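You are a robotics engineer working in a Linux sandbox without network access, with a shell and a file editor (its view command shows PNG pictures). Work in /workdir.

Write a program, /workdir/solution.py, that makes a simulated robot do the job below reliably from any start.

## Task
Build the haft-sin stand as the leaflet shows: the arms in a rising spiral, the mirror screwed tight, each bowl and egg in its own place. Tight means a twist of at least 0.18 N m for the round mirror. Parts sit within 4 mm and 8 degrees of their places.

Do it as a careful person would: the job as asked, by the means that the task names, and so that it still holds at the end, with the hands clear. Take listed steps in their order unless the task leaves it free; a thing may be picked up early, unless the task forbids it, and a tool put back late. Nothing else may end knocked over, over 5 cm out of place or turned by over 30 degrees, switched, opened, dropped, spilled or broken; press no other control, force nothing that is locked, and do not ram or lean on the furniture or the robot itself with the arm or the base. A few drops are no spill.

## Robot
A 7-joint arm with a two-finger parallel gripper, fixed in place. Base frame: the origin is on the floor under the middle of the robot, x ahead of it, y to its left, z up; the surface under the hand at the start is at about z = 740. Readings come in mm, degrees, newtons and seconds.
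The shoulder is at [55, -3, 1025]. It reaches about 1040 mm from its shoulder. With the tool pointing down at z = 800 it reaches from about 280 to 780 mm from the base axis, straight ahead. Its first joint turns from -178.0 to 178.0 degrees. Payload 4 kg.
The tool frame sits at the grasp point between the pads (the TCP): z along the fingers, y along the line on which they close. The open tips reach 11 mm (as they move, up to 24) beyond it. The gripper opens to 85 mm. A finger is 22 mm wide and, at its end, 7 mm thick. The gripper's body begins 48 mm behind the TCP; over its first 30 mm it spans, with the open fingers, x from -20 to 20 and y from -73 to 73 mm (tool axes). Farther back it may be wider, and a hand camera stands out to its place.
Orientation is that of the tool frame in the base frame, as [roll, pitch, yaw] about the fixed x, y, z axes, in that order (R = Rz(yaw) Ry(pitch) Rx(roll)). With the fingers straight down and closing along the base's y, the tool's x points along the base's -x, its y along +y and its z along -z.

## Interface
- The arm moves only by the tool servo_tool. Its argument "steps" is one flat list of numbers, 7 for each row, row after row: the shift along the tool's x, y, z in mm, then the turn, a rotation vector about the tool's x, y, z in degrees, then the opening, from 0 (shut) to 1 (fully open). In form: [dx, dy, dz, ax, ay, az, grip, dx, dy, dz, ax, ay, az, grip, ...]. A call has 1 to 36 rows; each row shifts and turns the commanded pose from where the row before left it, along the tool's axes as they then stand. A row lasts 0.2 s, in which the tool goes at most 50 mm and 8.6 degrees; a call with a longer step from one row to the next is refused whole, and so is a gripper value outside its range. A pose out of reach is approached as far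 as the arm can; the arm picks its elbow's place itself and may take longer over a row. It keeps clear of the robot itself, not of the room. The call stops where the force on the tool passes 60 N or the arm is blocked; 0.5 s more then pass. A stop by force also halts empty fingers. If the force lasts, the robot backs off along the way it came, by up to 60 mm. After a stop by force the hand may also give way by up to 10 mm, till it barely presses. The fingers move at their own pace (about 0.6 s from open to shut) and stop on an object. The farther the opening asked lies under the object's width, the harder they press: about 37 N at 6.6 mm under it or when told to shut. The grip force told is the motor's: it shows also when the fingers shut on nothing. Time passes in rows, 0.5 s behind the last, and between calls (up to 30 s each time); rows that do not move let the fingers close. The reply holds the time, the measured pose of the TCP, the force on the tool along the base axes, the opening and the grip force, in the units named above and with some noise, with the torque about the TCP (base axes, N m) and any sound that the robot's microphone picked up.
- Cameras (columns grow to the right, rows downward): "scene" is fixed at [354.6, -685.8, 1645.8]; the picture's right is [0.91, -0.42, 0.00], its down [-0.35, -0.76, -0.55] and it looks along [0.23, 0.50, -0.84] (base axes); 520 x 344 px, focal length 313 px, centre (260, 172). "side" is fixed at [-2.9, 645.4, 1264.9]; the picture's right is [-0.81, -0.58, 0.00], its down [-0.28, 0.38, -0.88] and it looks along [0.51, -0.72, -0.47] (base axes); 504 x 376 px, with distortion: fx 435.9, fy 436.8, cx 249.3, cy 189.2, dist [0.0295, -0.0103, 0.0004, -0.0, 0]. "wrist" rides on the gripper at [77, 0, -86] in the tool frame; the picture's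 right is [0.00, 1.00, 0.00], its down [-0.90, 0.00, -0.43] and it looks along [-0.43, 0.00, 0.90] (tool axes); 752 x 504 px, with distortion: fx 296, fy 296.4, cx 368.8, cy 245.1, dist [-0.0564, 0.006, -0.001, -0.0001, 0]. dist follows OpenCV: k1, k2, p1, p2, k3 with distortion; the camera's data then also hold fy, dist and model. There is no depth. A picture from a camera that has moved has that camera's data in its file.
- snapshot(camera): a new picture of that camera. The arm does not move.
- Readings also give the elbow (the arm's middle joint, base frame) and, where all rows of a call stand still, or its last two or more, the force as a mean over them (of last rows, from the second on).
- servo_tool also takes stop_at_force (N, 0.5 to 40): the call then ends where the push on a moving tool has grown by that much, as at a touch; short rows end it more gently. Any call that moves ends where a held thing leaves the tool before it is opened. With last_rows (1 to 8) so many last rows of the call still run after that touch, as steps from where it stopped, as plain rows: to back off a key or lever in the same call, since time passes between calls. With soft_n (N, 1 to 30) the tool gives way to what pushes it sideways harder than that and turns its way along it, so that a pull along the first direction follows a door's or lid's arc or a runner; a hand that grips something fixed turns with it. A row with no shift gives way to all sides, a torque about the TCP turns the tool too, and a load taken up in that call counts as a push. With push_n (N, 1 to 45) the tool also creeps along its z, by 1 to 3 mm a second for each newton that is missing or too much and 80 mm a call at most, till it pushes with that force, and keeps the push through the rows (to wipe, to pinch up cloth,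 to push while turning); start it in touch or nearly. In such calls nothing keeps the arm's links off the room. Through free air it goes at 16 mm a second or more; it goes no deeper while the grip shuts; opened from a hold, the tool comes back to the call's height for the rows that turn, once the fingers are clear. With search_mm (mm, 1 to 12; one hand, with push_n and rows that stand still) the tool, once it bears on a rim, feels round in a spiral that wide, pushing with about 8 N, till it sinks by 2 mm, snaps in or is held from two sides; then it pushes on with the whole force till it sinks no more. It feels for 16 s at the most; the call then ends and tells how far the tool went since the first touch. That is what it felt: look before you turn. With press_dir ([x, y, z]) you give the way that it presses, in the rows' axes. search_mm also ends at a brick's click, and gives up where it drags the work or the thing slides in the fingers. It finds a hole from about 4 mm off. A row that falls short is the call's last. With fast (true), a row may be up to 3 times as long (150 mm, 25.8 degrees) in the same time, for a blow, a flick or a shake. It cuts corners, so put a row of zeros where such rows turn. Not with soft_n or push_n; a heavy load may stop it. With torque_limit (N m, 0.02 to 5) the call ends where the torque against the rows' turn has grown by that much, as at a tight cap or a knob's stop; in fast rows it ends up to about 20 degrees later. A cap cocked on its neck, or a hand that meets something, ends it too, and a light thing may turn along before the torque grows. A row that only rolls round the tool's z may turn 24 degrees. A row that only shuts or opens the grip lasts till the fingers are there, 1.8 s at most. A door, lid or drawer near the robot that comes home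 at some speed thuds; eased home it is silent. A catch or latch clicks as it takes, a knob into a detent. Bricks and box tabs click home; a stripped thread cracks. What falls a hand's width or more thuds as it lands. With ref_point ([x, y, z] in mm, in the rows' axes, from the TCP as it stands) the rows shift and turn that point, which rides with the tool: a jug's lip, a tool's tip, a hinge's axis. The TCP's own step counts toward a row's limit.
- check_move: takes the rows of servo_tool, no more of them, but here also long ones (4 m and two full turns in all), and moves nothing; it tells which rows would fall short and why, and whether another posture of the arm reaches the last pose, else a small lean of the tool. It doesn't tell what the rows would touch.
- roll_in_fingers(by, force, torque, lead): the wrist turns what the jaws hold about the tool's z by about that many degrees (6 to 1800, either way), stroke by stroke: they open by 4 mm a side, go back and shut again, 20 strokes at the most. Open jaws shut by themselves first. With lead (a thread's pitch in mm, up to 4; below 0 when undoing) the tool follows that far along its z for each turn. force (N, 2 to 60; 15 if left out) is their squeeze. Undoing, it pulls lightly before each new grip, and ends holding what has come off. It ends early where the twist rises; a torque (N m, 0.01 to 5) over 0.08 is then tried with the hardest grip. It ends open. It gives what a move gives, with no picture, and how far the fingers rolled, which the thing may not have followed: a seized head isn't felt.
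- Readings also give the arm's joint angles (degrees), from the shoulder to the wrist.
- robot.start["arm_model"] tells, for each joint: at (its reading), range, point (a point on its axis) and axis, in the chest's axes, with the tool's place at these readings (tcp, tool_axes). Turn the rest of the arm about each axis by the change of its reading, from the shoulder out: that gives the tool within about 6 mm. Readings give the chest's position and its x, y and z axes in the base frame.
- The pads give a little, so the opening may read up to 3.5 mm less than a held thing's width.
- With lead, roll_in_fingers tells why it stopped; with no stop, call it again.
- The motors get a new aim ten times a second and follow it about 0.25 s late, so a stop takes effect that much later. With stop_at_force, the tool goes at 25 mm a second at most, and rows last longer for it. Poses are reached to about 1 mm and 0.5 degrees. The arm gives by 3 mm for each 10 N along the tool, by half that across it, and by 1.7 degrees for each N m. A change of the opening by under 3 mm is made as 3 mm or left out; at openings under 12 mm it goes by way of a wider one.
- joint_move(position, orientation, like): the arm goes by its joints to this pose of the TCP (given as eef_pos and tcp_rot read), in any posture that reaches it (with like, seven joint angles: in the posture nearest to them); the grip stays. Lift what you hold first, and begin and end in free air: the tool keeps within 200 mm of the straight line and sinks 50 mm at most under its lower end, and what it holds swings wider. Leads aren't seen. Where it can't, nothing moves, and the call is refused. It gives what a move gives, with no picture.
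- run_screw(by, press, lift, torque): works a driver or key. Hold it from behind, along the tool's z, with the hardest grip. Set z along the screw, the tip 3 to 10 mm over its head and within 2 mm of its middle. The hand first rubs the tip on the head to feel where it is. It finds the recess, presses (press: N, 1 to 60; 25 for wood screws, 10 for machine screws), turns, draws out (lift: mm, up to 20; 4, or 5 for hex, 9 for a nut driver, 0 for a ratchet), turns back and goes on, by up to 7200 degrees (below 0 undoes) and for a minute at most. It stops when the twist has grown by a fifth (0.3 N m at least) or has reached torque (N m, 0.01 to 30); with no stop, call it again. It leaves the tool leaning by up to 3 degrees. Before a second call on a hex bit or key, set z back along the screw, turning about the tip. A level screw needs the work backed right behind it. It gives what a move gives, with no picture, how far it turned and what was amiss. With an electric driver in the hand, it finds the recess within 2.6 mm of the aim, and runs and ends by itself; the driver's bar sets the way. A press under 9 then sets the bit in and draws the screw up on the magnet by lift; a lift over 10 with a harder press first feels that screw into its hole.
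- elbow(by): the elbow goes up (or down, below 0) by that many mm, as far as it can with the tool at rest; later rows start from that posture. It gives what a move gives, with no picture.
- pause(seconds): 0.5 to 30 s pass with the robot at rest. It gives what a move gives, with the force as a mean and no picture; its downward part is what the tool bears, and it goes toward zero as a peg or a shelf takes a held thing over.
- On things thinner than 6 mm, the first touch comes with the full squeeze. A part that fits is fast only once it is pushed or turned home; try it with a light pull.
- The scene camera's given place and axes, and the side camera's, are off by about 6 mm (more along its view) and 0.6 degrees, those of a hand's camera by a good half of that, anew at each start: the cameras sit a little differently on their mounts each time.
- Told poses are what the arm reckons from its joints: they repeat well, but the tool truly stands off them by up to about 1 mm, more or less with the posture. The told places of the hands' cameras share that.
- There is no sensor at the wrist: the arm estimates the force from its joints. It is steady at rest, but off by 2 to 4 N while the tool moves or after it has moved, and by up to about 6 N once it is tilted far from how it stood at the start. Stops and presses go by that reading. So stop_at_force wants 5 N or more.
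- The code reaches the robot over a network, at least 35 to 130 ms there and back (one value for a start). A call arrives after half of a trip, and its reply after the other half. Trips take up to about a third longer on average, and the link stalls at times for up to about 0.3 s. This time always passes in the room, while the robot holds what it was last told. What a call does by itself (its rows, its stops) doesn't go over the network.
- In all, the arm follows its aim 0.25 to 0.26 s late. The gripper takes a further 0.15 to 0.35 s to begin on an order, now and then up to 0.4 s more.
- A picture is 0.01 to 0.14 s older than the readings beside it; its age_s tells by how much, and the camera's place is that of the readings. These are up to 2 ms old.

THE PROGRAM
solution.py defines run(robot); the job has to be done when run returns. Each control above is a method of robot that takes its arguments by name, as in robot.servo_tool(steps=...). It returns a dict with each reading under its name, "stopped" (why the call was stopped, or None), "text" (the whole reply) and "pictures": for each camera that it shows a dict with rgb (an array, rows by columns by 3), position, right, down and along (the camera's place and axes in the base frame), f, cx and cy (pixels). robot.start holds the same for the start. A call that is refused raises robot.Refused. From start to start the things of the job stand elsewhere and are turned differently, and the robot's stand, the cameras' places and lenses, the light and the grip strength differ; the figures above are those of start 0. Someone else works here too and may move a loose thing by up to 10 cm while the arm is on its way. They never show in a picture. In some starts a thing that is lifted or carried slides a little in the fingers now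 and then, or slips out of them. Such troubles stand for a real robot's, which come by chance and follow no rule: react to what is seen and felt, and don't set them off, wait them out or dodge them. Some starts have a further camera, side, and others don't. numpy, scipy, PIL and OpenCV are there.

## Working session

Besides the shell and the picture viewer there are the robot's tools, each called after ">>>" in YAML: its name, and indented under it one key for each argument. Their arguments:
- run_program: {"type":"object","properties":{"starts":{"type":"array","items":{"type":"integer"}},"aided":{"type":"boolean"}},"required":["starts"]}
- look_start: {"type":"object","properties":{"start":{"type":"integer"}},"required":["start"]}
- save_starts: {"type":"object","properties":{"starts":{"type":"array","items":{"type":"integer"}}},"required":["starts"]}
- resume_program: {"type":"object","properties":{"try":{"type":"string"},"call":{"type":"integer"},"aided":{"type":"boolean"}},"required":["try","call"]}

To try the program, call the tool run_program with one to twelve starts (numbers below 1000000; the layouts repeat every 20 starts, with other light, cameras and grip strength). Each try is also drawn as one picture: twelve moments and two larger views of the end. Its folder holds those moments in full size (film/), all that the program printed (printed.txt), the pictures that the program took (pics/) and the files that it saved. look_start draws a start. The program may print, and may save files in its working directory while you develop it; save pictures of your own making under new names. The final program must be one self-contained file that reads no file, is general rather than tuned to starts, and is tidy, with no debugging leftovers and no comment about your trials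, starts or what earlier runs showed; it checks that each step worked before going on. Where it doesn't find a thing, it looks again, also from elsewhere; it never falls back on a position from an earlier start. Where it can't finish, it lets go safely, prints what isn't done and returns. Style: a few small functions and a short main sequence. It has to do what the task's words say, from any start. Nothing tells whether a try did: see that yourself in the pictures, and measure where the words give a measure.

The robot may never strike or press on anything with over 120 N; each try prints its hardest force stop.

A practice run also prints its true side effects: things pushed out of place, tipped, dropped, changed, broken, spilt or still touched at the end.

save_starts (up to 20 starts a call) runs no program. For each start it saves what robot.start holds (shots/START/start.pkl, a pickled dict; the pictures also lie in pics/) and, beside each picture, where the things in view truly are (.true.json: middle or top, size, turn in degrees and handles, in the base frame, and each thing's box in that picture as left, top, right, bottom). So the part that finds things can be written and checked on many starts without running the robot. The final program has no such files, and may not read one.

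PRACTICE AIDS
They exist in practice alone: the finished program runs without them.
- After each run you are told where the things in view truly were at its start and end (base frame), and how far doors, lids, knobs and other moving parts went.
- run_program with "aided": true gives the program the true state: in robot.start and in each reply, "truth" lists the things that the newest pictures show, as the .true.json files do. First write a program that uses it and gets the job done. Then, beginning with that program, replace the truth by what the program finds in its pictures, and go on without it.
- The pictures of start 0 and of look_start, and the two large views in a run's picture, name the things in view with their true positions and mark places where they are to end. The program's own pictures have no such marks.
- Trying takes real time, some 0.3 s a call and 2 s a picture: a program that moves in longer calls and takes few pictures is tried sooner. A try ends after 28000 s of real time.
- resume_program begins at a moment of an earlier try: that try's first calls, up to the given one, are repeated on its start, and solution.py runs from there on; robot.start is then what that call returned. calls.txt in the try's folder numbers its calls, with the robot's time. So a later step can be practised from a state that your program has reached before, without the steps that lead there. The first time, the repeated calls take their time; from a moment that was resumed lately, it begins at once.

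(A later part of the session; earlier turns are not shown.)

View /workdir/dev/a.png

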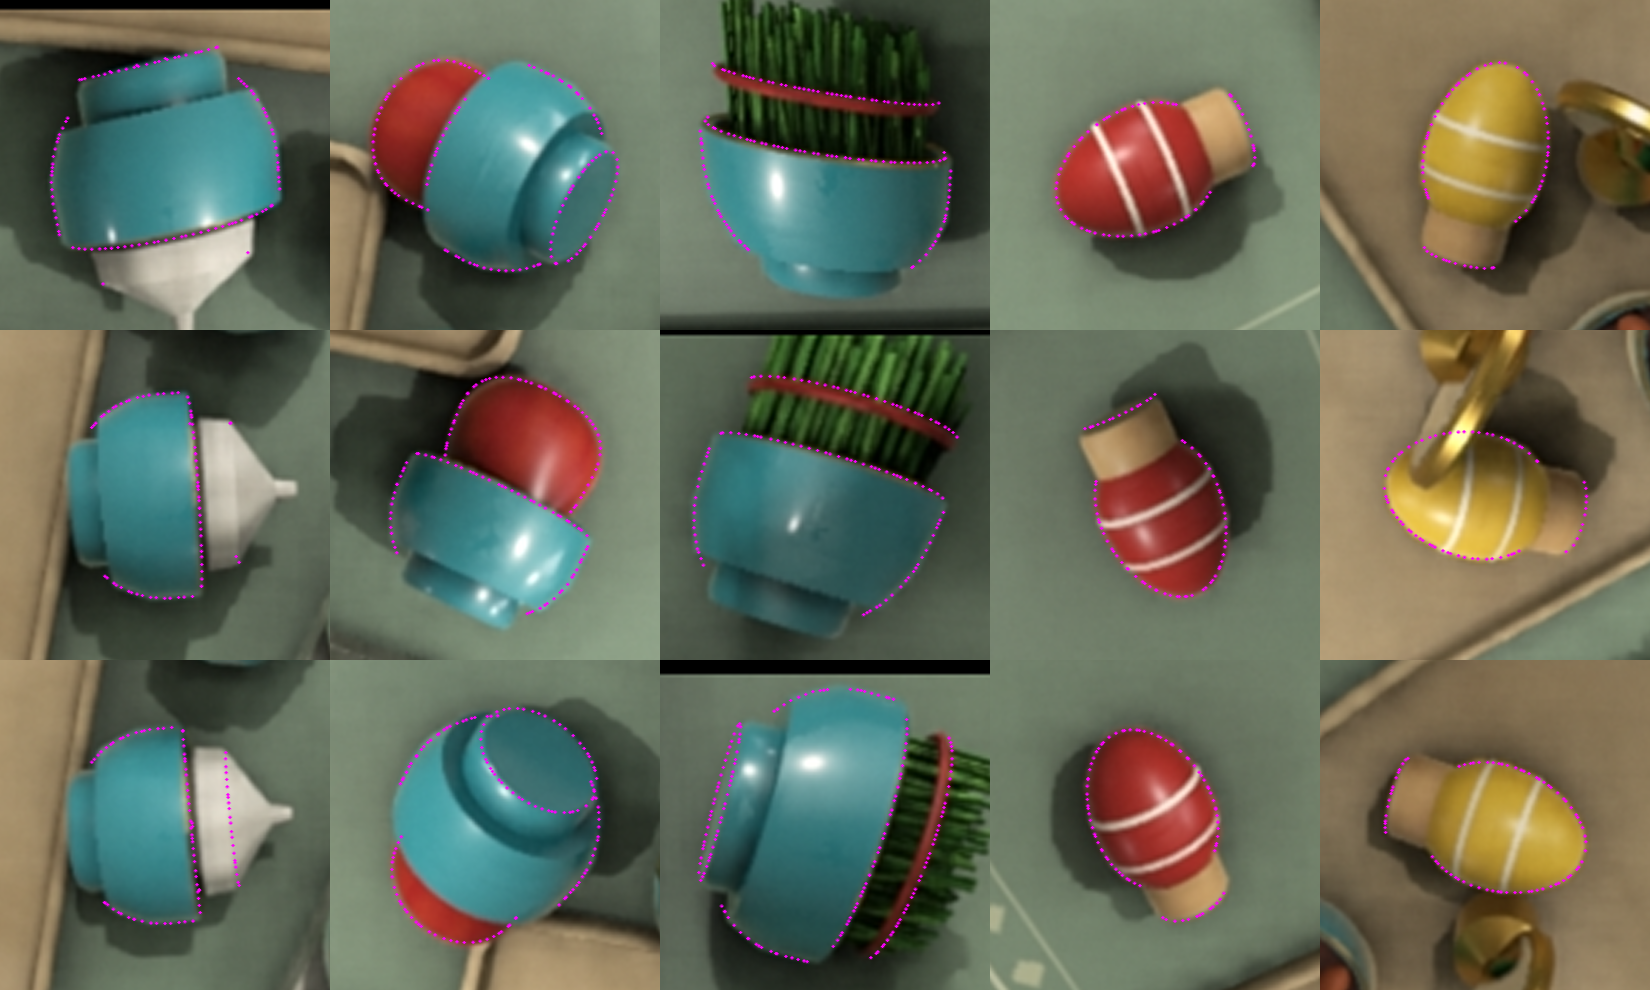

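```bash
cd /workdir; cat dev/build.sh; wc -l dev/src/*.py; cat dev/src/a_geometry.py dev/src/b_hand.py dev/src/c_parts.py
```

```text
#!/bin/bash
cd /workdir; cat dev/src/*.py > solution.py
if [ "$1" = final ]; then sed -i '/#D$/d' solution.py; elif [ -n "$1" ]; then cat "$1" >> solution.py; fi
python -m py_compile solution.py && wc -l solution.py; rm -rf __pycache__
  108 dev/src/a_geometry.py
  145 dev/src/b_hand.py
  126 dev/src/c_parts.py
  232 dev/src/d_vision.py
  215 dev/src/e_scene.py
  412 dev/src/f_job.py
 1238 total
"""Builds the haft-sin stand: seven arms in a spiral, the mirror, seven bowls and four eggs.

Everything is found with the wrist camera, by fitting the outlines of the parts to its pictures.
Lengths are in mm and angles in degrees. A pose is a 4 x 4 matrix; a part's origin is at its foot.
"""
from dataclasses import dataclass
from functools import lru_cache
from itertools import cycle, product

import cv2
import numpy as np
from numpy.linalg import inv, norm
from scipy.optimize import least_squares, linear_sum_assignment
from scipy.spatial.transform import Rotation

# The leaflet: the bowls from the lowest arm up, and each egg's hole across the front of the base.
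BOWLS = ["sprouts", "samanu", "senjed", "garlic", "apple", "sumac", "coins"]
EGG_HOLES = {"yellow egg": -23, "blue egg": 23, "red egg": -69, "pink egg": 69}
COLOURS = {"sprouts": (10, -15, 14), "samanu": (31, 1, 13), "senjed": (26, 23, 28), "garlic": (48, -2, 3),
           "apple": (25, 37, 26), "sumac": (18, 18, -2), "coins": (32, 0, 38), "yellow egg": (45, -5, 55),
           "blue egg": (21, 17, -46), "red egg": (22, 40, 23), "pink egg": (39, 26, -6)}  # 0.6 L, a, b

TABLE, TRAY, SLAB, TRANSIT = 740.0, 746.0, 762.0, 1010.0  # heights
UP = np.array([0.0, 0.0, 1.0])


class Trouble(Exception):
    """A step did not work."""


# ---------------------------------------------------------------- geometry

def unit(deg):
    a = np.radians(deg)
    return np.stack([np.cos(a), np.sin(a), 0 * a], -1)


def wrap(deg):
    return (deg + 180) % 360 - 180


def heading(v):
    return np.degrees(np.arctan2(v[1], v[0]))


def tilt(pose):
    return np.degrees(np.arccos(np.clip(pose[2, 2], -1, 1)))


def turn(axes, deg):
    return Rotation.from_euler(axes, deg, degrees=True).as_matrix()


def frame(position, rotation=np.eye(3)):
    pose = np.eye(4)
    pose[:3, :3], pose[:3, 3] = rotation, position
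    return pose


def upright(x, y, z, yaw=0.0):
    return frame([x, y, z], turn("z", yaw))


def lifted(pose, height):
    return frame(height * UP) @ pose


def nudge(change):
    """The pose for a shift and a rotation vector."""
    return frame(change[:3], Rotation.from_rotvec(change[3:], degrees=True).as_matrix())


def change_between(first, second):
    way = inv(first) @ second
    return np.r_[way[:3, 3], Rotation.from_matrix(way[:3, :3]).as_rotvec(degrees=True)]


def pointing(yaw, lean=0.0):
    """The tool down, with its camera toward yaw and its fingertips swung that way by lean."""
    return turn("xyz", [180, -lean, yaw])


def apply(pose, points):
    return points @ pose[:3, :3].T + pose[:3, 3]


def apart(first, second):
    return norm(first[:3, 3] - second[:3, 3])


def beside(points, solids):
    """The level distances from points to upright cylinders: x, y, radius, top."""
    return np.hypot(points[:, :1] - solids[:, 0], points[:, 1:2] - solids[:, 1]) - solids[:, 2]


def clearance(points, solids):
    """The least distance, up to 15, from the points to the cylinders or the room under them."""
    points = points[points[:, 2] < solids[:, 3].max(initial=0) + 15]
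    side, over = beside(points, solids), points[:, 2:] - solids[:, 3]
    outside = np.hypot(np.maximum(side, 0), np.maximum(over, 0))
    return (outside + np.minimum(np.maximum(side, over), 0)).min(initial=15)


def headroom(points, solids, margin=30):
    """How far the points have to rise to be well over the slab, and over the cylinders within margin."""
    under = np.where(beside(points, solids) < margin, solids[:, 3], 0).max(1, initial=SLAB)
    return max(0, (under + 15 - points[:, 2]).max())


# ---------------------------------------------------------------- the hand

def tip_reach(width):
    """How far the fingertips stand beyond the TCP at this opening."""
    return np.sqrt(57 ** 2 - (width / 2 - 5.2) ** 2) - 32.3


def box(low, high, step):
    axes = [np.linspace(a, b, int(np.ceil((b - a) / step)) + 1) for a, b in zip(low, high)]
    points = np.stack(np.meshgrid(*axes), -1).reshape(-1, 3)
    return points[((points == low) | (points == high)).any(1)]


@lru_cache
def finger_boxes(width):
    g, t = width / 2, tip_reach(width)
    boxes = [box([-11, g, t - 38], [11, g + 7, t], 6), box([-11, g + 7, t - 38], [11, g + 14, t - 6], 8),
             box([-19.5, g, t - 56], [19.5, g + 15, t - 38], 10)]
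    for y, z in np.linspace([g + 31, t - 41], [71, -92], 7):
        boxes.append(box([-14, y - 16, z], [14, y, z], 8))
    return boxes + [b * [1, -1, 1] for b in boxes]


@lru_cache
def hand_points(width):
    """Points on the fingers, the palm, the camera and the wrist, in the tool frame."""
    body = [box([-20, -40, -95], [20, 40, -48], 12), box([-55, -16, -128], [-32, 16, -82], 12),
            box([64, -15, -122], [100, 15, -82], 12), box([38, 0, -125], [64, 0, -105], 10),
            box([40, -47, -170], [82, 47, -128], 20)]
    wrist = [38 * unit(np.arange(0, 360, 20)) - z * UP for z in (92, 110, 140, 180, 230)]
    return np.vstack(finger_boxes(width) + body + wrist)


class Hand:
    """Moves the arm and keeps its last readings."""

    def __init__(self, robot):
        self.robot, self.opening = robot, 85.0
        model = robot.start["arm_model"]
        joints, tcp = np.array(model["point"]), np.array(model["tcp"])
        shoulder = np.r_[joints[0, :2], joints[1, 2]]
        wrist = tcp + np.dot(joints[5] - tcp, model["axis"][6]) * np.array(model["axis"][6])
        self.upper, self.fore, self.wrist = norm(joints[3] - shoulder), norm(wrist - joints[3]), norm(tcp - wrist)
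        self.shoulder = shoulder + robot.start["chest position"]
        self.read(robot.start)

    def read(self, reply):
        self.reply, self.width = reply, reply["grip_width"]
        self.pose = frame(reply["eef_pos"], turn("xyz", reply["tcp_rot"]))
        return not reply["stopped"]

    def polar(self, pose):
        """Radius, azimuth and height about the first joint, then roll, pitch and yaw from the azimuth."""
        v = pose[:3, 3] - self.shoulder
        roll, pitch, yaw = Rotation.from_matrix(pose[:3, :3]).as_euler("xyz", degrees=True)
        return np.array([norm(v[:2]), heading(v), pose[2, 3], roll % 360, pitch, wrap(yaw - heading(v))])

    def from_polar(self, radius, azimuth, z, roll=180, pitch=0, yaw=0):
        position = self.shoulder * [1, 1, 0] + radius * unit(azimuth) + z * UP
        return frame(position, turn("xyz", [roll, pitch, yaw + azimuth]))

    def posture(self, pose, spare=5.0):
        """Joint angles with the elbow straight up, or None where the pose is out of range."""
        v = pose[:3, 3] - self.wrist * pose[:3, 2] - self.shoulder
        far, a, b = norm(v), self.upper, self.fore
        if not 260 < far < a + b - spare:
            return None
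        elbow = np.arccos((far ** 2 - a ** 2 - b ** 2) / (2 * a * b))
        lift = np.arctan2(norm(v[:2]), v[2]) - np.arctan2(b * np.sin(elbow), a + b * np.cos(elbow))
        forearm = turn("ZY", [heading(v), np.degrees(lift + elbow)])
        roll, bend, spin = Rotation.from_matrix(forearm.T @ pose[:3, :3]).as_euler("ZYZ", degrees=True)
        angles = [heading(v), np.degrees(lift), 0.0, np.degrees(elbow), -roll, bend, wrap(180 - spin)]
        return [float(a) for a in angles] if bend < 115 - spare and abs(angles[6]) < 173 - spare else None

    def eased(self, pose):
        """The pose, with the wrist tipped toward the robot as far as it takes to reach it."""
        v = pose[:3, 3] - self.shoulder
        tips = Rotation.from_rotvec(np.outer(np.arange(0, 50, 0.5), unit(heading(v) - 90)), degrees=True)
        far = norm(v - self.wrist * tips.apply(pose[:3, 2].copy()), axis=1)
        if far.min() > self.upper + self.fore - 2.5:
            raise Trouble("a pose is out of reach")
        return frame(pose[:3, 3], tips[np.argmax(far < self.upper + self.fore - 2.5)].as_matrix() @ pose[:3, :3])

    def servo(self, rows, **options):
        steps = [float(v) for row in rows for v in (*row, self.opening / 85)]
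        return self.read(self.robot.servo_tool(steps=steps, **options))

    def slide(self, goal, step=25.0, **options):
        """A straight move to a pose; False if it was stopped on the way."""
        back = self.pose[:3, 3] - goal[:3, 3]
        swing = change_between(self.eased(frame(back) @ goal), self.pose)
        count = int(np.clip(np.ceil(max(norm(back) / step, norm(swing) / 4)), 1, 36))
        poses = [self.eased(frame(t * back) @ goal) @ nudge(t * swing) for t in np.linspace(1, 0, count + 1)]
        return self.servo([change_between(a, b) for a, b in zip(poses, poses[1:])], **options)

    def expect(self, done):
        if not done:
            raise Trouble(f"a move was stopped ({self.reply['stopped']})")

    def fly(self, pose):
        """One move by the joints, which keeps the elbow up."""
        pose = self.eased(pose)
        angles = Rotation.from_matrix(pose[:3, :3]).as_euler("xyz", degrees=True).tolist()
        like = self.posture(pose, 1.5)
        try:
            done = self.read(self.robot.joint_move(position=pose[:3, 3].tolist(), orientation=angles, like=like)
                             ) if like else self.slide(pose)
        except self.robot.Refused:
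            done = self.slide(pose)
        self.expect(done)

    def route(self, stations, steps):
        """Poses from station to station, at most these steps apart; both are in polar form."""
        points = stations[:1]
        for a, b in zip(stations, stations[1:]):
            points += list(np.linspace(a, b, int(np.ceil(np.max(abs(b - a) / steps) + 0.99)))[1:])
        return [self.from_polar(*point) for point in points]

    def rise(self, height):
        if self.pose[2, 3] < height - 3:
            self.expect(self.slide(lifted(self.pose, height - self.pose[2, 3]), 15))

    def travel(self, goal, height=TRANSIT):
        """Straight up to this height of the TCP, across, and gently down to the goal."""
        self.rise(height)
        stations = [self.polar(self.pose), self.polar(lifted(goal, max(0, height - goal[2, 3])))]
        if abs(stations[1][5] - stations[0][5]) > 45:
            stations[1:1] = [np.r_[min(p[0], 480), p[1:]] for p in stations]
        for pose in self.route(stations, [150, 25, 120, 20, 25, 70])[1:]:
            self.fly(pose)
        if goal[2, 3] < height:
            self.expect(self.slide(goal, stop_at_force=14))

    def jaws(self, width):
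        self.opening = width
        self.servo([[0] * 6])

    def rest(self):
        self.read(self.robot.pause(seconds=0.5))
        return self.reply

    def twist(self, samples):
        """The mean torque about the vertical, at rest."""
        return np.mean([self.rest()["ft_torque"][2] for _ in range(samples)])


# ---------------------------------------------------------------- the parts

@dataclass(eq=False)
class Shape:
    edges: np.ndarray  # points, normals and, along creases, tangents
    solids: list       # upright cylinders that enclose it: x, y, radius, bottom, top
    circles: list      # level circles by which it is spotted: x, y, z, radius
    turns: range       # the headings at which it looks different
    pinch: tuple = ()  # x and z where the pads touch it, and how far the fingertips go beyond that
    width: float = 0   # its width there
    gap: float = 0     # the opening with which the fingers come and go
    floor: float = TRAY
    gilt: int = 0      # so many of the first points lie on a thin gold line
    discs: tuple = ()  # level discs that hide the edges behind them: z, radius

    def spot(self, pose):
        return apply(pose, np.array(self.circles[0][:3]))

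    def lowest(self, pose):
        return apply(pose, self.edges[0])[:, 2].min()


@dataclass(eq=False)
class Part:
    name: str
    shape: Shape
    pose: np.ndarray = None  # None while it is not found
    placed: bool = False

    def on_tray(self):
        return tilt(self.pose) < 7 and abs(self.pose[2, 3] - TRAY) < 2.5

    def solids(self):
        """Upright cylinders that enclose it as it stands: x, y, radius, top."""
        local = np.array(self.shape.solids, float)
        foot, head = (apply(self.pose, local[:, [0, 1, end]]) for end in (3, 4))
        return np.c_[(foot + head)[:, :2] / 2, local[:, 2] + norm((head - foot)[:, :2], axis=1) / 2,
                     np.maximum(foot, head)[:, 2] + local[:, 2] * norm(self.pose[:2, 2])]


def crease(points, normals=UP):
    """A sharp edge along the points, seen where a face with these normals would be."""
    return np.stack([points, normals + 0 * points, np.gradient(points, axis=0)])


def line(start, end, normal=UP):
    return crease(np.linspace(start, end, int(norm(np.subtract(end, start))) + 1), np.array(normal))


def circle(x, y, z, radius, outward=0, upward=1, gap=None):
    """A level round edge, with a gap for a bar toward that heading."""
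    out = unit(np.linspace(0, 360, int(7 * radius)))
    edge = crease([x, y, z] + radius * out, outward * out + upward * UP)
    return edge if gap is None else edge[:, out @ unit(gap) < np.cos(6.5 / radius)]


def polygon(corners):
    return [line(a, b)[:, 2:-2] for a, b in zip(corners, np.roll(corners, -1, 0))]


def lathe(radii, heights):
    """A smooth surface of revolution."""
    length = np.r_[0, np.cumsum(np.hypot(np.diff(radii), np.diff(heights)))]
    r, z = (np.interp(np.arange(0, length[-1], 0.8), length, v)[:, None, None] for v in (radii, heights))
    out = unit(np.arange(0, 360, 3))
    normals = (np.gradient(z, axis=0) * out - np.gradient(r, axis=0) * UP).reshape(-1, 3)
    points = (r * out + z * UP).reshape(-1, 3)
    return np.stack([points, normals / norm(normals, axis=1, keepdims=True), 0 * points])


def base_shape():
    """The marble slab, with its post at the origin and the holes toward x."""
    circles = [(0, 0, 22, 26)] + [(137, y, 22, 12.5) for y in EGG_HOLES.values()]
    edges = polygon([(-60, -95, 22), (160, -95, 22), (160, 95, 22), (-60, 95, 22)]) + [circle(*c) for c in circles]
    solids = [(0, 0, 24, 22, 36), (0, 0, 11, 36, 133), (0, 0, 3, 133, 147)]
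    return Shape(np.hstack(edges), solids, circles[::4], range(0, 360, 3), floor=TABLE)


def arm_shape():
    """A ring arm, with its seven-sided hub at the origin and its ring toward x."""
    edges = polygon(11.3 * unit((np.arange(7) + 0.5) * 360 / 7) + 14 * UP)
    edges += [circle(82, 0, 14, 18.2), circle(82, 0, 0, 18.2, -1, 0)]
    for z, top in (14, 1), (0, 0):
        edges += [circle(0, 0, z, 17, 1 - top, top, gap=0), circle(82, 0, z, 23.5, 1 - top, top, gap=180)]
        edges += [line((19, y, z), (57, y, z), UP if top else (0, y, 0)) for y in (-5, 5)]
    solids = [(0, 0, 17, 0, 14), (82, 0, 23.5, 0, 14)] + [(x, 0, 5.5, 0, 14) for x in range(20, 60, 6)]
    return Shape(np.hstack(edges), solids, [(82, 0, 14, 21)], range(0, 360, 3), (43, 9, 7.5), 10, 28)


def mirror_shape():
    """The socket, and over it the disc, which faces along y."""
    t = np.radians(np.arange(-90, 91, 10))
    rim = lathe(24 + 3 * np.cos(t), 3 * np.sin(t))[..., [0, 2, 1]]
    rim[0] += 52 * UP
    edges = [rim[:, rim[0, :, 2] > 38], lathe([14, 14], [0, 18]), circle(0, 0, 18, 14), circle(0, 0, 0, 14, 1, 0)]
    solids = [(0, 0, 14, 0, 28)] + [(x, 0, 5, 28, 52 + np.sqrt(28 ** 2 - x ** 2)) for x in range(-24, 25, 6)]
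    return Shape(np.hstack(edges), solids, [(0, 0, 18, 14)], range(0, 180, 5), (0, 13, 5), 28, 48)


def bowl_shape(top=61, filling=(), discs=()):
    """A bowl, with the edges of what stands out of it."""
    rim = circle(0, 0, 33.7, 26.8, 1, 1.5)
    edges = [rim, lathe([20.5, 23.2, 25.6, 27.3, 28, 28], [7, 10, 14, 19, 24, 32]), circle(0, 0, 0, 16.5, 0, -1)]
    return Shape(np.hstack([*edges, *filling]), [(0, 0, 28, 0, 34), (0, 0, 22, 34, top)], [(0, 0, 33, 26.8)],
                 range(1), (0, 27, 12), 56, 66, gilt=rim.shape[1], discs=((20, 26), (33, 26), *discs))


def apple_edges():
    t = np.radians(np.arange(-35, 81, 5))
    z = np.cbrt(np.sin(t) * abs(np.sin(t)))
    return lathe(20.7 * np.cos(t) ** (2 / 3) * (1 + 0.06 * z), 46.3 + 17.9 * z)


def egg_shape():
    t = np.radians(np.arange(45, 181, 5))
    edges = [lathe(17.25 * np.sin(t) * (1 + 0.11 * np.cos(t)), 31.4 - 24 * np.cos(t)), circle(0, 0, 0, 11, 1, -0.35)]
    solids = [(0, 0, 17.5, 0, 45), (0, 0, 12, 45, 55)]
    return Shape(np.hstack(edges), solids, [(0, 0, 30, 17.5)], range(1), (0, 29, 13), 35, 44)


BASE, ARM, MIRROR, BOWL, EGG = base_shape(), arm_shape(), mirror_shape(), bowl_shape(), egg_shape()
FILLED = {"sprouts": bowl_shape(57, [circle(0, 0, 45.2, 24.4, 1, 0.6)], [(45, 23), (55, 24)]),
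          "garlic": bowl_shape(60, [circle(0, 0, 45.5, 19.3, -1, 0), circle(0, 0, 34, 19.7, 1, 0)], [(44, 18.5)]),
          "apple": bowl_shape(62, [apple_edges()], [(41, 19.5), (48, 20), (55, 19.5)])}
```

```bash
cd /workdir; cat dev/src/d_vision.py
```

```text
# ---------------------------------------------------------------- seeing

def sample(image, pixels):
    """The image at pixels given as column + 1j * row."""
    at = np.atleast_2d(pixels)
    if not at.size:
        return np.zeros(pixels.shape + image.shape[2:])
    values = cv2.remap(image, at.real.astype(np.float32), at.imag.astype(np.float32), cv2.INTER_LINEAR)
    return values.reshape(pixels.shape + image.shape[2:])


def edge_field(lab):
    """For each pixel the doubled angle of its edge's normal, as a vector that fades where there is no edge."""
    gx, gy = (cv2.Sobel(lab, -1, *order, scale=1 / 8) for order in ((1, 0), (0, 1)))
    xx, yy, xy = (cv2.GaussianBlur(product.sum(2), (0, 0), 0.7) for product in (gx * gx, gy * gy, gx * gy))
    return np.dstack([xx - yy, 2 * xy]) / (xx + yy + 2.5)[..., None]


class Eye:
    """The wrist camera; mount is how it stands off its told pose."""

    def __init__(self, hand):
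        self.hand, self.mount, self.calibrated = hand, np.eye(4), False

    def look(self):
        self.hand.rest()
        picture = self.hand.robot.snapshot(camera="wrist")["pictures"]["wrist"]
        return View(self, picture, self.hand.pose, self.hand.width)


class View:
    """One picture of the wrist camera, with the hand masked out."""

    def __init__(self, eye, picture, tool, width):
        self.eye, self.lens, self.tool = eye, picture, tool
        axes = Rotation.from_matrix(np.array([picture[k] for k in ("right", "down", "along")]).T)
        self.told = frame(picture["position"], axes.as_matrix())
        lab = cv2.cvtColor(np.float32(picture["rgb"]) / 255, cv2.COLOR_RGB2Lab)
        self.lab = cv2.GaussianBlur(lab * np.float32([0.6, 1, 1]), (0, 0), 0.6)
        self.field = edge_field(self.lab)
        self.free = np.zeros(lab.shape[:2], np.uint8)
        self.free[5:-5, 5:-5] = 1
        for points in finger_boxes(round(width)) + [box([-20, -40, -75], [20, 40, -48], 80)]:
            self.cover(apply(tool, points))
        self.beside_hand = self.free.copy()

    @property
    def pose(self):
        return self.told @ self.eye.mount

    def project(self, points):
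        pose, lens = self.pose, self.lens
        q = (points - pose[:3, 3]) @ pose[:3, :3]
        w = (q[..., 0] + 1j * q[..., 1]) / np.maximum(q[..., 2], 0.2 * norm(q, axis=-1))
        k1, k2, p1, p2, k3 = lens.get("dist", [0] * 5)
        rr = abs(w) ** 2
        w = w * (1 + rr * (k1 + rr * (k2 + rr * k3))) + 2 * (p2 + 1j * p1) * rr + (p2 - 1j * p1) * w ** 2
        return lens["f"] * w.real + lens["cx"] - 0.5 + 1j * (lens.get("fy", lens["f"]) * w.imag + lens["cy"] - 0.5)

    def cover(self, points):
        pixels = self.project(points)
        cv2.fillConvexPoly(self.free, cv2.convexHull(np.int32(np.c_[pixels.real, pixels.imag])), 0)

    def behind(self, parts):
        """Masks these parts out, too, and no others."""
        self.free, ring = self.beside_hand.copy(), unit(np.arange(0, 360, 20))
        for part in parts:
            for x, y, radius, *heights in part.shape.solids:
                self.cover(apply(part.pose, np.vstack([[x, y, z] + (radius + 2) * ring for z in heights])))
        return self

    def outline(self, shape, pose):
        """Which of the shape's points show as edges, with their pixels and their normals in the picture."""
        points, normals, tangents = shape.edges
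        eye = apply(inv(pose), self.pose[:3, 3])
        sight = points - eye
        facing = (normals * sight).sum(1) / norm(sight, axis=1)
        sharp = tangents.any(1)
        seen = np.flatnonzero(np.where(sharp, facing < 0, abs(facing) < 0.05))
        for z, radius in shape.discs:
            share = (z - eye[2]) / sight[seen, 2]
            seen = seen[(share > 1) | (norm(eye[:2] + share[:, None] * sight[seen, :2], axis=1) > radius)]
        tangents = np.where(sharp[seen, None], tangents[seen], np.cross(normals[seen], sight[seen]) / 500)
        pixels, ahead = self.project(apply(pose, np.array([points[seen], points[seen] + 0.2 * tangents])))
        keep = np.unique(pixels.real // 2.5 + 1j * (pixels.imag // 2.5), return_index=True)[1]
        keep = keep[sample(self.free, pixels[keep]) > 0]
        return seen[keep], pixels[keep], 1j * np.exp(1j * np.angle(ahead - pixels))[keep]

    def gold(self, pixels, normals, pose):
        """How clearly a thin gold line, at the distance of this pose, runs through the pixels."""
        across = normals * np.clip(550 / apart(pose, self.pose), 1.5, 4)
        middle, left, right = (sample(self.lab, pixels + k * across)[..., 2] for k in (0, 1, -1))
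        return middle - np.maximum(left, right)

    def match(self, shape, pose, reach):
        """The outline's points, the edges found for them within reach pixels, and their normals."""
        seen, pixels, normals = self.outline(shape, pose)
        offsets = np.arange(-reach - 0.5, reach + 0.51, 0.25)
        across, gilt = normals[:, None], seen < shape.gilt
        profiles = pixels[:, None] + offsets * across
        strength = norm(sample(self.lab, profiles + across / 2) - sample(self.lab, profiles - across / 2), axis=2)
        strength[gilt] = self.gold(profiles[gilt], across[gilt], pose)
        likeliest = (strength * np.exp(-0.5 * (offsets / reach) ** 2)).argmax(1)
        strength = strength * (abs(offsets - offsets[likeliest, None]) < 1.1)
        weight = np.maximum(strength - 0.7 * strength.max(1, keepdims=True), 1e-9)
        shift = weight @ offsets / weight.sum(1)
        keep = (strength.max(1) > 2) & (abs(shift) < reach)
        return shape.edges[0, seen[keep]], (pixels + shift * normals)[keep], normals[keep]


def supports(views, shape, pose, shifts):
    """For each shift of the pose, how well the pictures' edges follow the outline: near 0 for chance, 1 at best."""
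    scores = [np.zeros((len(shifts), 5))]
    for view in views:
        seen, _, normals = view.outline(shape, pose)
        pixels, gilt = view.project(apply(pose, shape.edges[0, seen]) + shifts[:, None]), seen < shape.gilt
        score = (sample(view.field, pixels) @ [1, -1j] * normals ** 2).real
        if apart(view.pose, pose) < 250:  # from farther off the gold does not show
            score[:, gilt] *= np.clip(0.4 + view.gold(pixels[:, gilt], normals[gilt], pose) / 6, 0, 1)
        scores.append(score)
    return np.hstack(scores).mean(1)


def support(views, shape, pose):
    return supports(views, shape, pose, np.zeros((1, 3)))[0]


LEVEL = (10, 10, 0, 0, 0, 10)


def fit(views, shape, pose, play=LEVEL, reaches=(4, 2.5, 1.5), mount=False):
    """The pose that lays the outline on the pictures' edges.

    play: the expected errors along and about the part's axes. With mount, the camera's is fitted too.
    """
    eye, scale = views[0].eye, np.r_[play, mount * np.array([4, 4, 7, 0.4, 0.4, 0.4])]
    scale[5] *= len(shape.turns) > 1
    first_mount, x = eye.mount, np.zeros(np.count_nonzero(scale))

    def posed(x):
        change = np.zeros(12)
        change[scale > 0] = x * scale[scale > 0]
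        if mount:
            eye.mount = first_mount @ nudge(change[6:])
        return pose @ nudge(change[:6])

    def misses(x):
        guess = posed(x)
        return np.concatenate([0.5 * x] + [((view.project(apply(guess, points)) - found) / normals).real
                                           for view, (points, found, normals) in zip(views, matches)])

    for reach in reaches:
        matches = [view.match(shape, posed(x), reach) for view in views]
        x = least_squares(misses, x, loss="cauchy", f_scale=reach / 4, xtol=1e-3, ftol=1e-4, max_nfev=15).x
    return posed(x)


def ranked(scored):
    """Pairs of a support and a pose, the best supported first."""
    return sorted(scored, key=lambda pair: -pair[0])


def lattice(span, step=1.5, heights=(0,)):
    steps = np.arange(-span, span + 0.1, step)
    return np.stack(np.meshgrid(steps, steps, heights), -1).reshape(-1, 3)


def best_fit(views, shape, poses, shifts=lattice(0), play=LEVEL, reaches=(4, 2.5, 1.5), starts=1):
    """Fits from the likeliest of these poses and their shifts; gives the support and the pose."""
    scores = np.array([supports(views, shape, pose, shifts) for pose in poses])
    likeliest = [frame(shifts[scores[i].argmax()]) @ poses[i] for i in np.argsort(-scores.max(1))[:starts]]
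    fits = [fit(views, shape, pose, play, reaches[k:]) for pose in likeliest for k in (0, 1)]
    return ranked((support(views, shape, pose), pose) for pose in fits)[0]


def free_fit(views, shape, centre, step, starts):
    """The support and the pose of a part that lies near this centre in any way."""
    tilts = [0] if shape is ARM else range(0, 181, 20)
    yaws = range(0, 360, 5 if shape is ARM else 24)
    poses = [frame(centre, turn("ZX", angles)) @ frame(-shape.spot(np.eye(4))) for angles in product(yaws, tilts)]
    return best_fit(views, shape, poses, lattice(3 * step, step, (-2 * step, 0, 2 * step)), (8, 8, 8, 12, 12, 8),
                    (6, 4, 2.5, 1.5), starts)


def showing(views, point, count=3):
    """The views that show a point best: unhidden, from near and from above."""
    def cost(view):
        ray = view.pose[:3, 3] - point
        return norm(ray) ** 3 / ray[2] ** 2
    ring = point + 25 * unit(np.arange(0, 360, 60))
    return sorted((v for v in views if sample(v.free, v.project(ring)).all()), key=cost)[:count]


def circle_centres(views, z, radius, count, step=1.5):
    """The likeliest centres of level circles of this radius at this height."""
    eyes = np.array([view.pose[:2, 3] for view in views])
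    xs, ys = (np.arange(low - 420, high + 420, step) for low, high in zip(eyes.min(0), eyes.max(0)))
    grid = np.stack(np.meshgrid(xs, ys, [z]), -1)[:, :, 0]
    total, weights = 0, 0.1
    for view in views:
        pixels, ray = view.project(grid), view.pose[:3, 3] - grid
        weight = sample(view.free, pixels) * (ray[..., 2] / norm(ray, axis=2)) ** 4
        total = total + weight[..., None] * edge_field(sample(view.lab, pixels))
        weights = weights + weight
    field = np.float32(total / weights[..., None])
    span = step * np.arange(-radius // step - 3, radius // step + 5)
    w = span + 1j * span[:, None]
    kernel = np.exp(2j * np.angle(w) - 0.5 * ((abs(w) - radius) / 1.5) ** 2)
    score = cv2.filter2D(field[..., 0], -1, kernel.real) + cv2.filter2D(field[..., 1], -1, kernel.imag)
    peaks = score == cv2.dilate(score, np.ones((15, 15)))
    return grid[peaks][np.argsort(-score[peaks])[:count]]


def search(views, shape, count):
    """Poses at which the shape may be, each with its support, the best first."""
    found = []
    for *spot, radius in shape.circles:
        for centre in circle_centres(views, shape.floor + spot[2], radius, count):
            near = showing(views, centre)
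            if near:
                poses = [upright(*centre, yaw) @ frame(-np.array(spot)) for yaw in shape.turns]
                found.append(best_fit(near, shape, poses))
    return ranked(found)


def colour(views, pose):
    """The colour of an egg, or of what is in a bowl."""
    spots = apply(pose, np.vstack([r * unit(np.arange(0, 360, 15)) for r in (5, 9, 12)]) + 37 * UP)
    near = showing(views, spots.mean(0)) or views
    return np.median(np.vstack([sample(view.lab, view.project(spots)) for view in near]), 0)
```

```bash
cd /workdir; cat dev/src/e_scene.py
```

```text
# ---------------------------------------------------------------- where the parts are

class Scene:
    """Finds the parts and keeps their poses."""

    def __init__(self, hand):
        self.hand, self.eye = hand, Eye(hand)
        self.base, self.mirror = Part("the base", BASE), Part("the mirror", MIRROR)
        self.arms = [Part("an arm", ARM) for _ in BOWLS]
        self.bowls = [Part(name, FILLED.get(name, BOWL)) for name in BOWLS]
        self.eggs = [Part(name, EGG) for name in EGG_HOLES]
        self.parts = [*self.arms, self.mirror, *self.bowls, *self.eggs]
        self.radii = cycle((500, 560, 450))  # each survey is taken from elsewhere

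    def known(self, without=None):
        return [p for p in [self.base, *self.parts] if p.pose is not None and p is not without]

    def solids(self, without, near, within=190):
        solids = np.vstack([p.solids() for p in self.known(without)])
        return solids[norm(solids[:, :2] - near[:2, 3], axis=1) < within]

    def off_slab(self, points):
        """The least distance from these points to the slab."""
        beyond = abs(apply(inv(self.base.pose), points) - [50, 0, 0]) - [110, 95, 22]
        return norm(np.maximum(beyond, 0), axis=1).min()

    def room(self, part, pose):
        """How far the part would keep from the others at this pose."""
        mine = Part("", part.shape, pose).solids()
        return (beside(mine, self.solids(part, pose)) - mine[:, 2:3]).min(initial=50)

    def place_of(self, part):
        """Where the mirror, a bowl or an egg belongs, in the frame of the base."""
        if part in self.bowls:
            ring = inv(self.base.pose) @ self.arms[self.bowls.index(part)].pose @ frame([82, 0, 7])
            return frame(ring[:3, 3])
        return frame([137, EGG_HOLES[part.name], 12] if part in self.eggs else [0, 0, 136])

    def survey(self):
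        """Pictures of the whole table in front of the robot."""
        radius, views = next(self.radii), []
        azimuths = np.linspace(-60, 100, 9) + (radius - 500) / 8
        for k in range(9)[::1 if self.hand.polar(self.hand.pose)[1] < 20 else -1]:
            self.hand.travel(self.hand.from_polar(radius, azimuths[k], 1080, pitch=(-5, -30)[k % 2]), 1080)
            views.append(self.eye.look())
        return views

    def views_of(self, point, stations):
        """Pictures of a point from stations: the hand's yaw, its lean and its distance."""
        views = []
        for yaw, lean, distance in stations:
            rotation = pointing(heading(point - self.hand.shoulder) + yaw, lean)
            pose = self.hand.eased(frame(point - rotation @ [30, 0, distance], rotation))
            self.hand.travel(lifted(pose, headroom(apply(pose, hand_points(85)), self.solids(None, pose), 50)))
            views.append(self.eye.look())
        return views

    def move_stand(self, pose):
        for part in self.parts:
            if part.placed:
                part.pose = pose @ inv(self.base.pose) @ part.pose
        self.base.pose = pose

    def calibrate(self, views):
        """Finds the base, and by its outline how the camera sits on the hand."""
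        trials = []
        for _, pose in search(views, BASE, 20)[:5]:
            self.eye.mount, near = np.eye(4), showing(views, pose[:3, 3], 4)
            if near:
                pose = fit(near, BASE, pose, reaches=(8, 6, 4, 2.5, 1.5), mount=True)
                trials.append((support(near, BASE, pose), pose, self.eye.mount, near))
        print("D base", np.round([t[0] for t in trials], 2))  #D
        if not trials or ranked(trials)[0][0] < 0.6:
            raise Trouble("the base is not to be seen")
        _, self.base.pose, self.eye.mount, near = ranked(trials)[0]
        near += self.views_of(apply(self.base.pose, np.array([70, 0, 22])),
                              [(0, 15, 260), (80, 0, 190), (155, 10, 200), (0, 0, 190), (-80, 0, 190),
                               (-155, 10, 300), (-90, 20, 300)])
        self.base.pose = fit(near, BASE, self.base.pose, reaches=(8, 6, 4, 2.5, 1.5, 1.5), mount=True)
        print("D calibrated", xy(self.base.pose), change_between(np.eye(4), self.eye.mount), np.round([support([v], BASE, self.base.pose) for v in near], 2).tolist())  #D
        if min(support([view], BASE, self.base.pose) for view in near[-7:]) < 0.55:
            raise Trouble("the base has moved while it was measured")
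        self.eye.calibrated = True

    def check_base(self, view):
        """Measures the base anew, as far as it shows; it has to be about where it was."""
        views = [view.behind(self.known())]
        if len(view.outline(BASE, self.base.pose)[0]) > 60:
            score, pose = best_fit(views, BASE, [self.base.pose], play=(0.08, 0.08, 0, 0, 0, 0.04))
            loose, moved = best_fit(views, BASE, [pose], play=(2, 2, 0, 0, 0, 0.7), reaches=(6, 4, 2.5, 1.5))
            print("D   base", len(view.outline(BASE, self.base.pose)[0]), round(score, 2), change_between(self.base.pose, pose)[[0, 1, 5]], round(loose, 2), change_between(self.base.pose, moved)[[0, 1, 5]])  #D
            if score < max(0.4, loose - 0.15):
                raise Trouble("the base is not where it was")
            self.move_stand(pose)

    def inspect(self):
        """Measures the base and what is on it; False if the base is not about where it was."""
        views = self.views_of(apply(self.base.pose, np.array([30, 0, 90])),
                              [(90, 10, 200), (0, 25, 200), (0, 0, 230), (-90, 10, 200)])
        score, pose = best_fit([view.behind(self.known()) for view in views], BASE, [self.base.pose], lattice(4.5))
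        print("D inspect", round(score, 2), change_between(self.base.pose, pose)[[0, 1, 5]])  #D
        if score < 0.6:
            return False
        self.move_stand(pose)
        if all(arm.placed for arm in self.arms):
            for arm, bowl in zip(self.arms, self.bowls):
                if not bowl.placed:
                    self.measure_arm(views, arm)
            for part in [self.mirror, *self.bowls, *self.eggs]:
                self.check_place(views, part)
        return True

    def from_above(self, views, part):
        """The views, without what stands higher on the stand than this part."""
        higher = [p for p in self.parts if p.placed and p.pose[2, 3] > part.pose[2, 3] + 8]
        return [view.behind(higher) for view in views]

    def measure_arm(self, views, arm):
        """An arm has some play on the post, so its ring may stand a little aside."""
        score, pose = best_fit(self.from_above(views, arm), ARM, [arm.pose], play=(1, 1, 0, 0, 1, 4),
                               reaches=(8, 4, 2.5, 1.5))
        print("D   arm", round(score, 2), change_between(arm.pose, pose))  #D
        if score < 0.3:
            raise Trouble("an arm is not in its place")
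        arm.pose = pose

    def check_place(self, views, part):
        """Settles whether a part that was last known near its place sits in it."""
        goal = self.base.pose @ self.place_of(part)
        if part.pose is not None and apart(part.pose, goal) < 45:
            part.pose, part.placed = goal, False
            poses = [goal @ upright(0, 0, 0, yaw) for yaw in part.shape.turns]
            score, part.pose = best_fit(self.from_above(views, part), part.shape, poses, play=(2, 2, 2, 0, 0, 5))
            part.placed = score > 0.4 and apart(part.pose, goal) < 3.5
            print("D   sits", part.name, round(score, 2), change_between(goal, part.pose)[:3])  #D

    def is_vacant(self, point):
        """Whether a stray part might lie here: in reach, before the leaflet, and not where another one is."""
        return (apply(inv(self.base.pose), point)[0] > -135 and 280 < norm((point - self.hand.shoulder)[:2]) < 900
                and all(norm(p.shape.spot(p.pose) - point) > 20 for p in self.known()))

    def find_strays(self, views, shape, parts, hints):
        """Looks for these parts wherever and however they may lie, and measures them from near by."""
        for view in views:
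            view.behind(self.known())
        centres = [c for z in range(754, 930, 14) for c in circle_centres(views, z, shape.circles[0][3], 4)]
        for view in views:
            view.behind([])
        guesses = [free_fit(showing(views, centre), shape, centre, 3, 1)
                   for centre in centres + [shape.spot(pose) for pose in hints]
                   if self.is_vacant(centre) and showing(views, centre)]
        tried = []
        for score, pose in ranked(guesses):
            centre, missing = shape.spot(pose), [part for part in parts if part.pose is None]
            if not missing or score < 0.3 or len(tried) > len(parts) + 2:
                return
            if self.is_vacant(centre) and all(norm(centre - other) > 20 for other in tried):
                tried.append(centre)
                near = self.views_of(centre, [(90, -10, 150), (0, 15, 150), (-90, -10, 150)])
                fits = [(*free_fit(near, part.shape, centre, 2, 5), part) for part in missing]
                print("D   stray", round(score, 2), centre, [(round(f[0], 2), f[2].name, shape.spot(f[1]).round(1).tolist(), round(f[1][2, 3], 1), round(tilt(f[1]))) for f in fits])  #D
                score, pose, part = ranked(fits)[0]
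                if score > 0.45 and self.is_vacant(shape.spot(pose)):
                    part.pose = pose
                    if part.on_tray():
                        part.pose = upright(*pose[:2, 3], TRAY, heading(pose[:, 0]))

    def find_loose(self, views, shape, parts):
        """Finds these parts, all of one kind. One that has changed its place is looked at closely."""
        before, hints = [p.pose for p in parts if p.pose is not None], []
        for part in parts:
            part.pose = None
        for score, pose in search(views, shape, 30):
            part = next((p for p in parts if p.pose is None), None)
            if part and score > 0.4 and self.room(part, pose) > -4 and self.off_slab(pose[None, :3, 3]) > 0:
                print("D", part.name[-3:], round(score, 2), xy(pose), end="; ")  #D
                if self.first_look or any(apart(pose, old) < 3 for old in before):
                    part.pose = pose
                else:
                    hints.append(pose)
        print()  #D
        missing = [p for p in parts if p.pose is None]
        if missing:
            self.find_strays(views, shape, missing, before + hints)

    def tell_apart(self, views, parts):
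        """Gives the bowls, or the eggs, the poses at which their colours are."""
        poses = [p.pose for p in parts if p.pose is not None]
        misfit = [[norm(colour(views, pose) - COLOURS[p.name]) * (tilt(pose) < 40 or p.shape is EGG)
                   for pose in poses] for p in parts]
        for part in parts:
            part.pose = None
        for i, j in zip(*linear_sum_assignment(np.square(misfit))):
            parts[i].pose = poses[j]
            print("D", parts[i].name, round(misfit[i][j]), end="; ")  #D
        print()  #D

    def find_all(self):
        """Looks for the base and for all loose parts."""
        views, self.first_look = self.survey(), not self.eye.calibrated
        if self.first_look:
            self.calibrate(views)
        elif not self.inspect():
            for _, pose in search(views, BASE, 20)[:1]:
                self.move_stand(pose)
            if not self.inspect():
                raise Trouble("the base is not to be seen")
        for shape, group in (ARM, self.arms), (EGG, self.eggs), (BOWL, self.bowls), (MIRROR, [self.mirror]):
            loose = [p for p in group if not p.placed]
            if loose:
                self.find_loose(views, shape, loose)
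            if loose and shape in (EGG, BOWL):
                self.tell_apart(views, loose)
```

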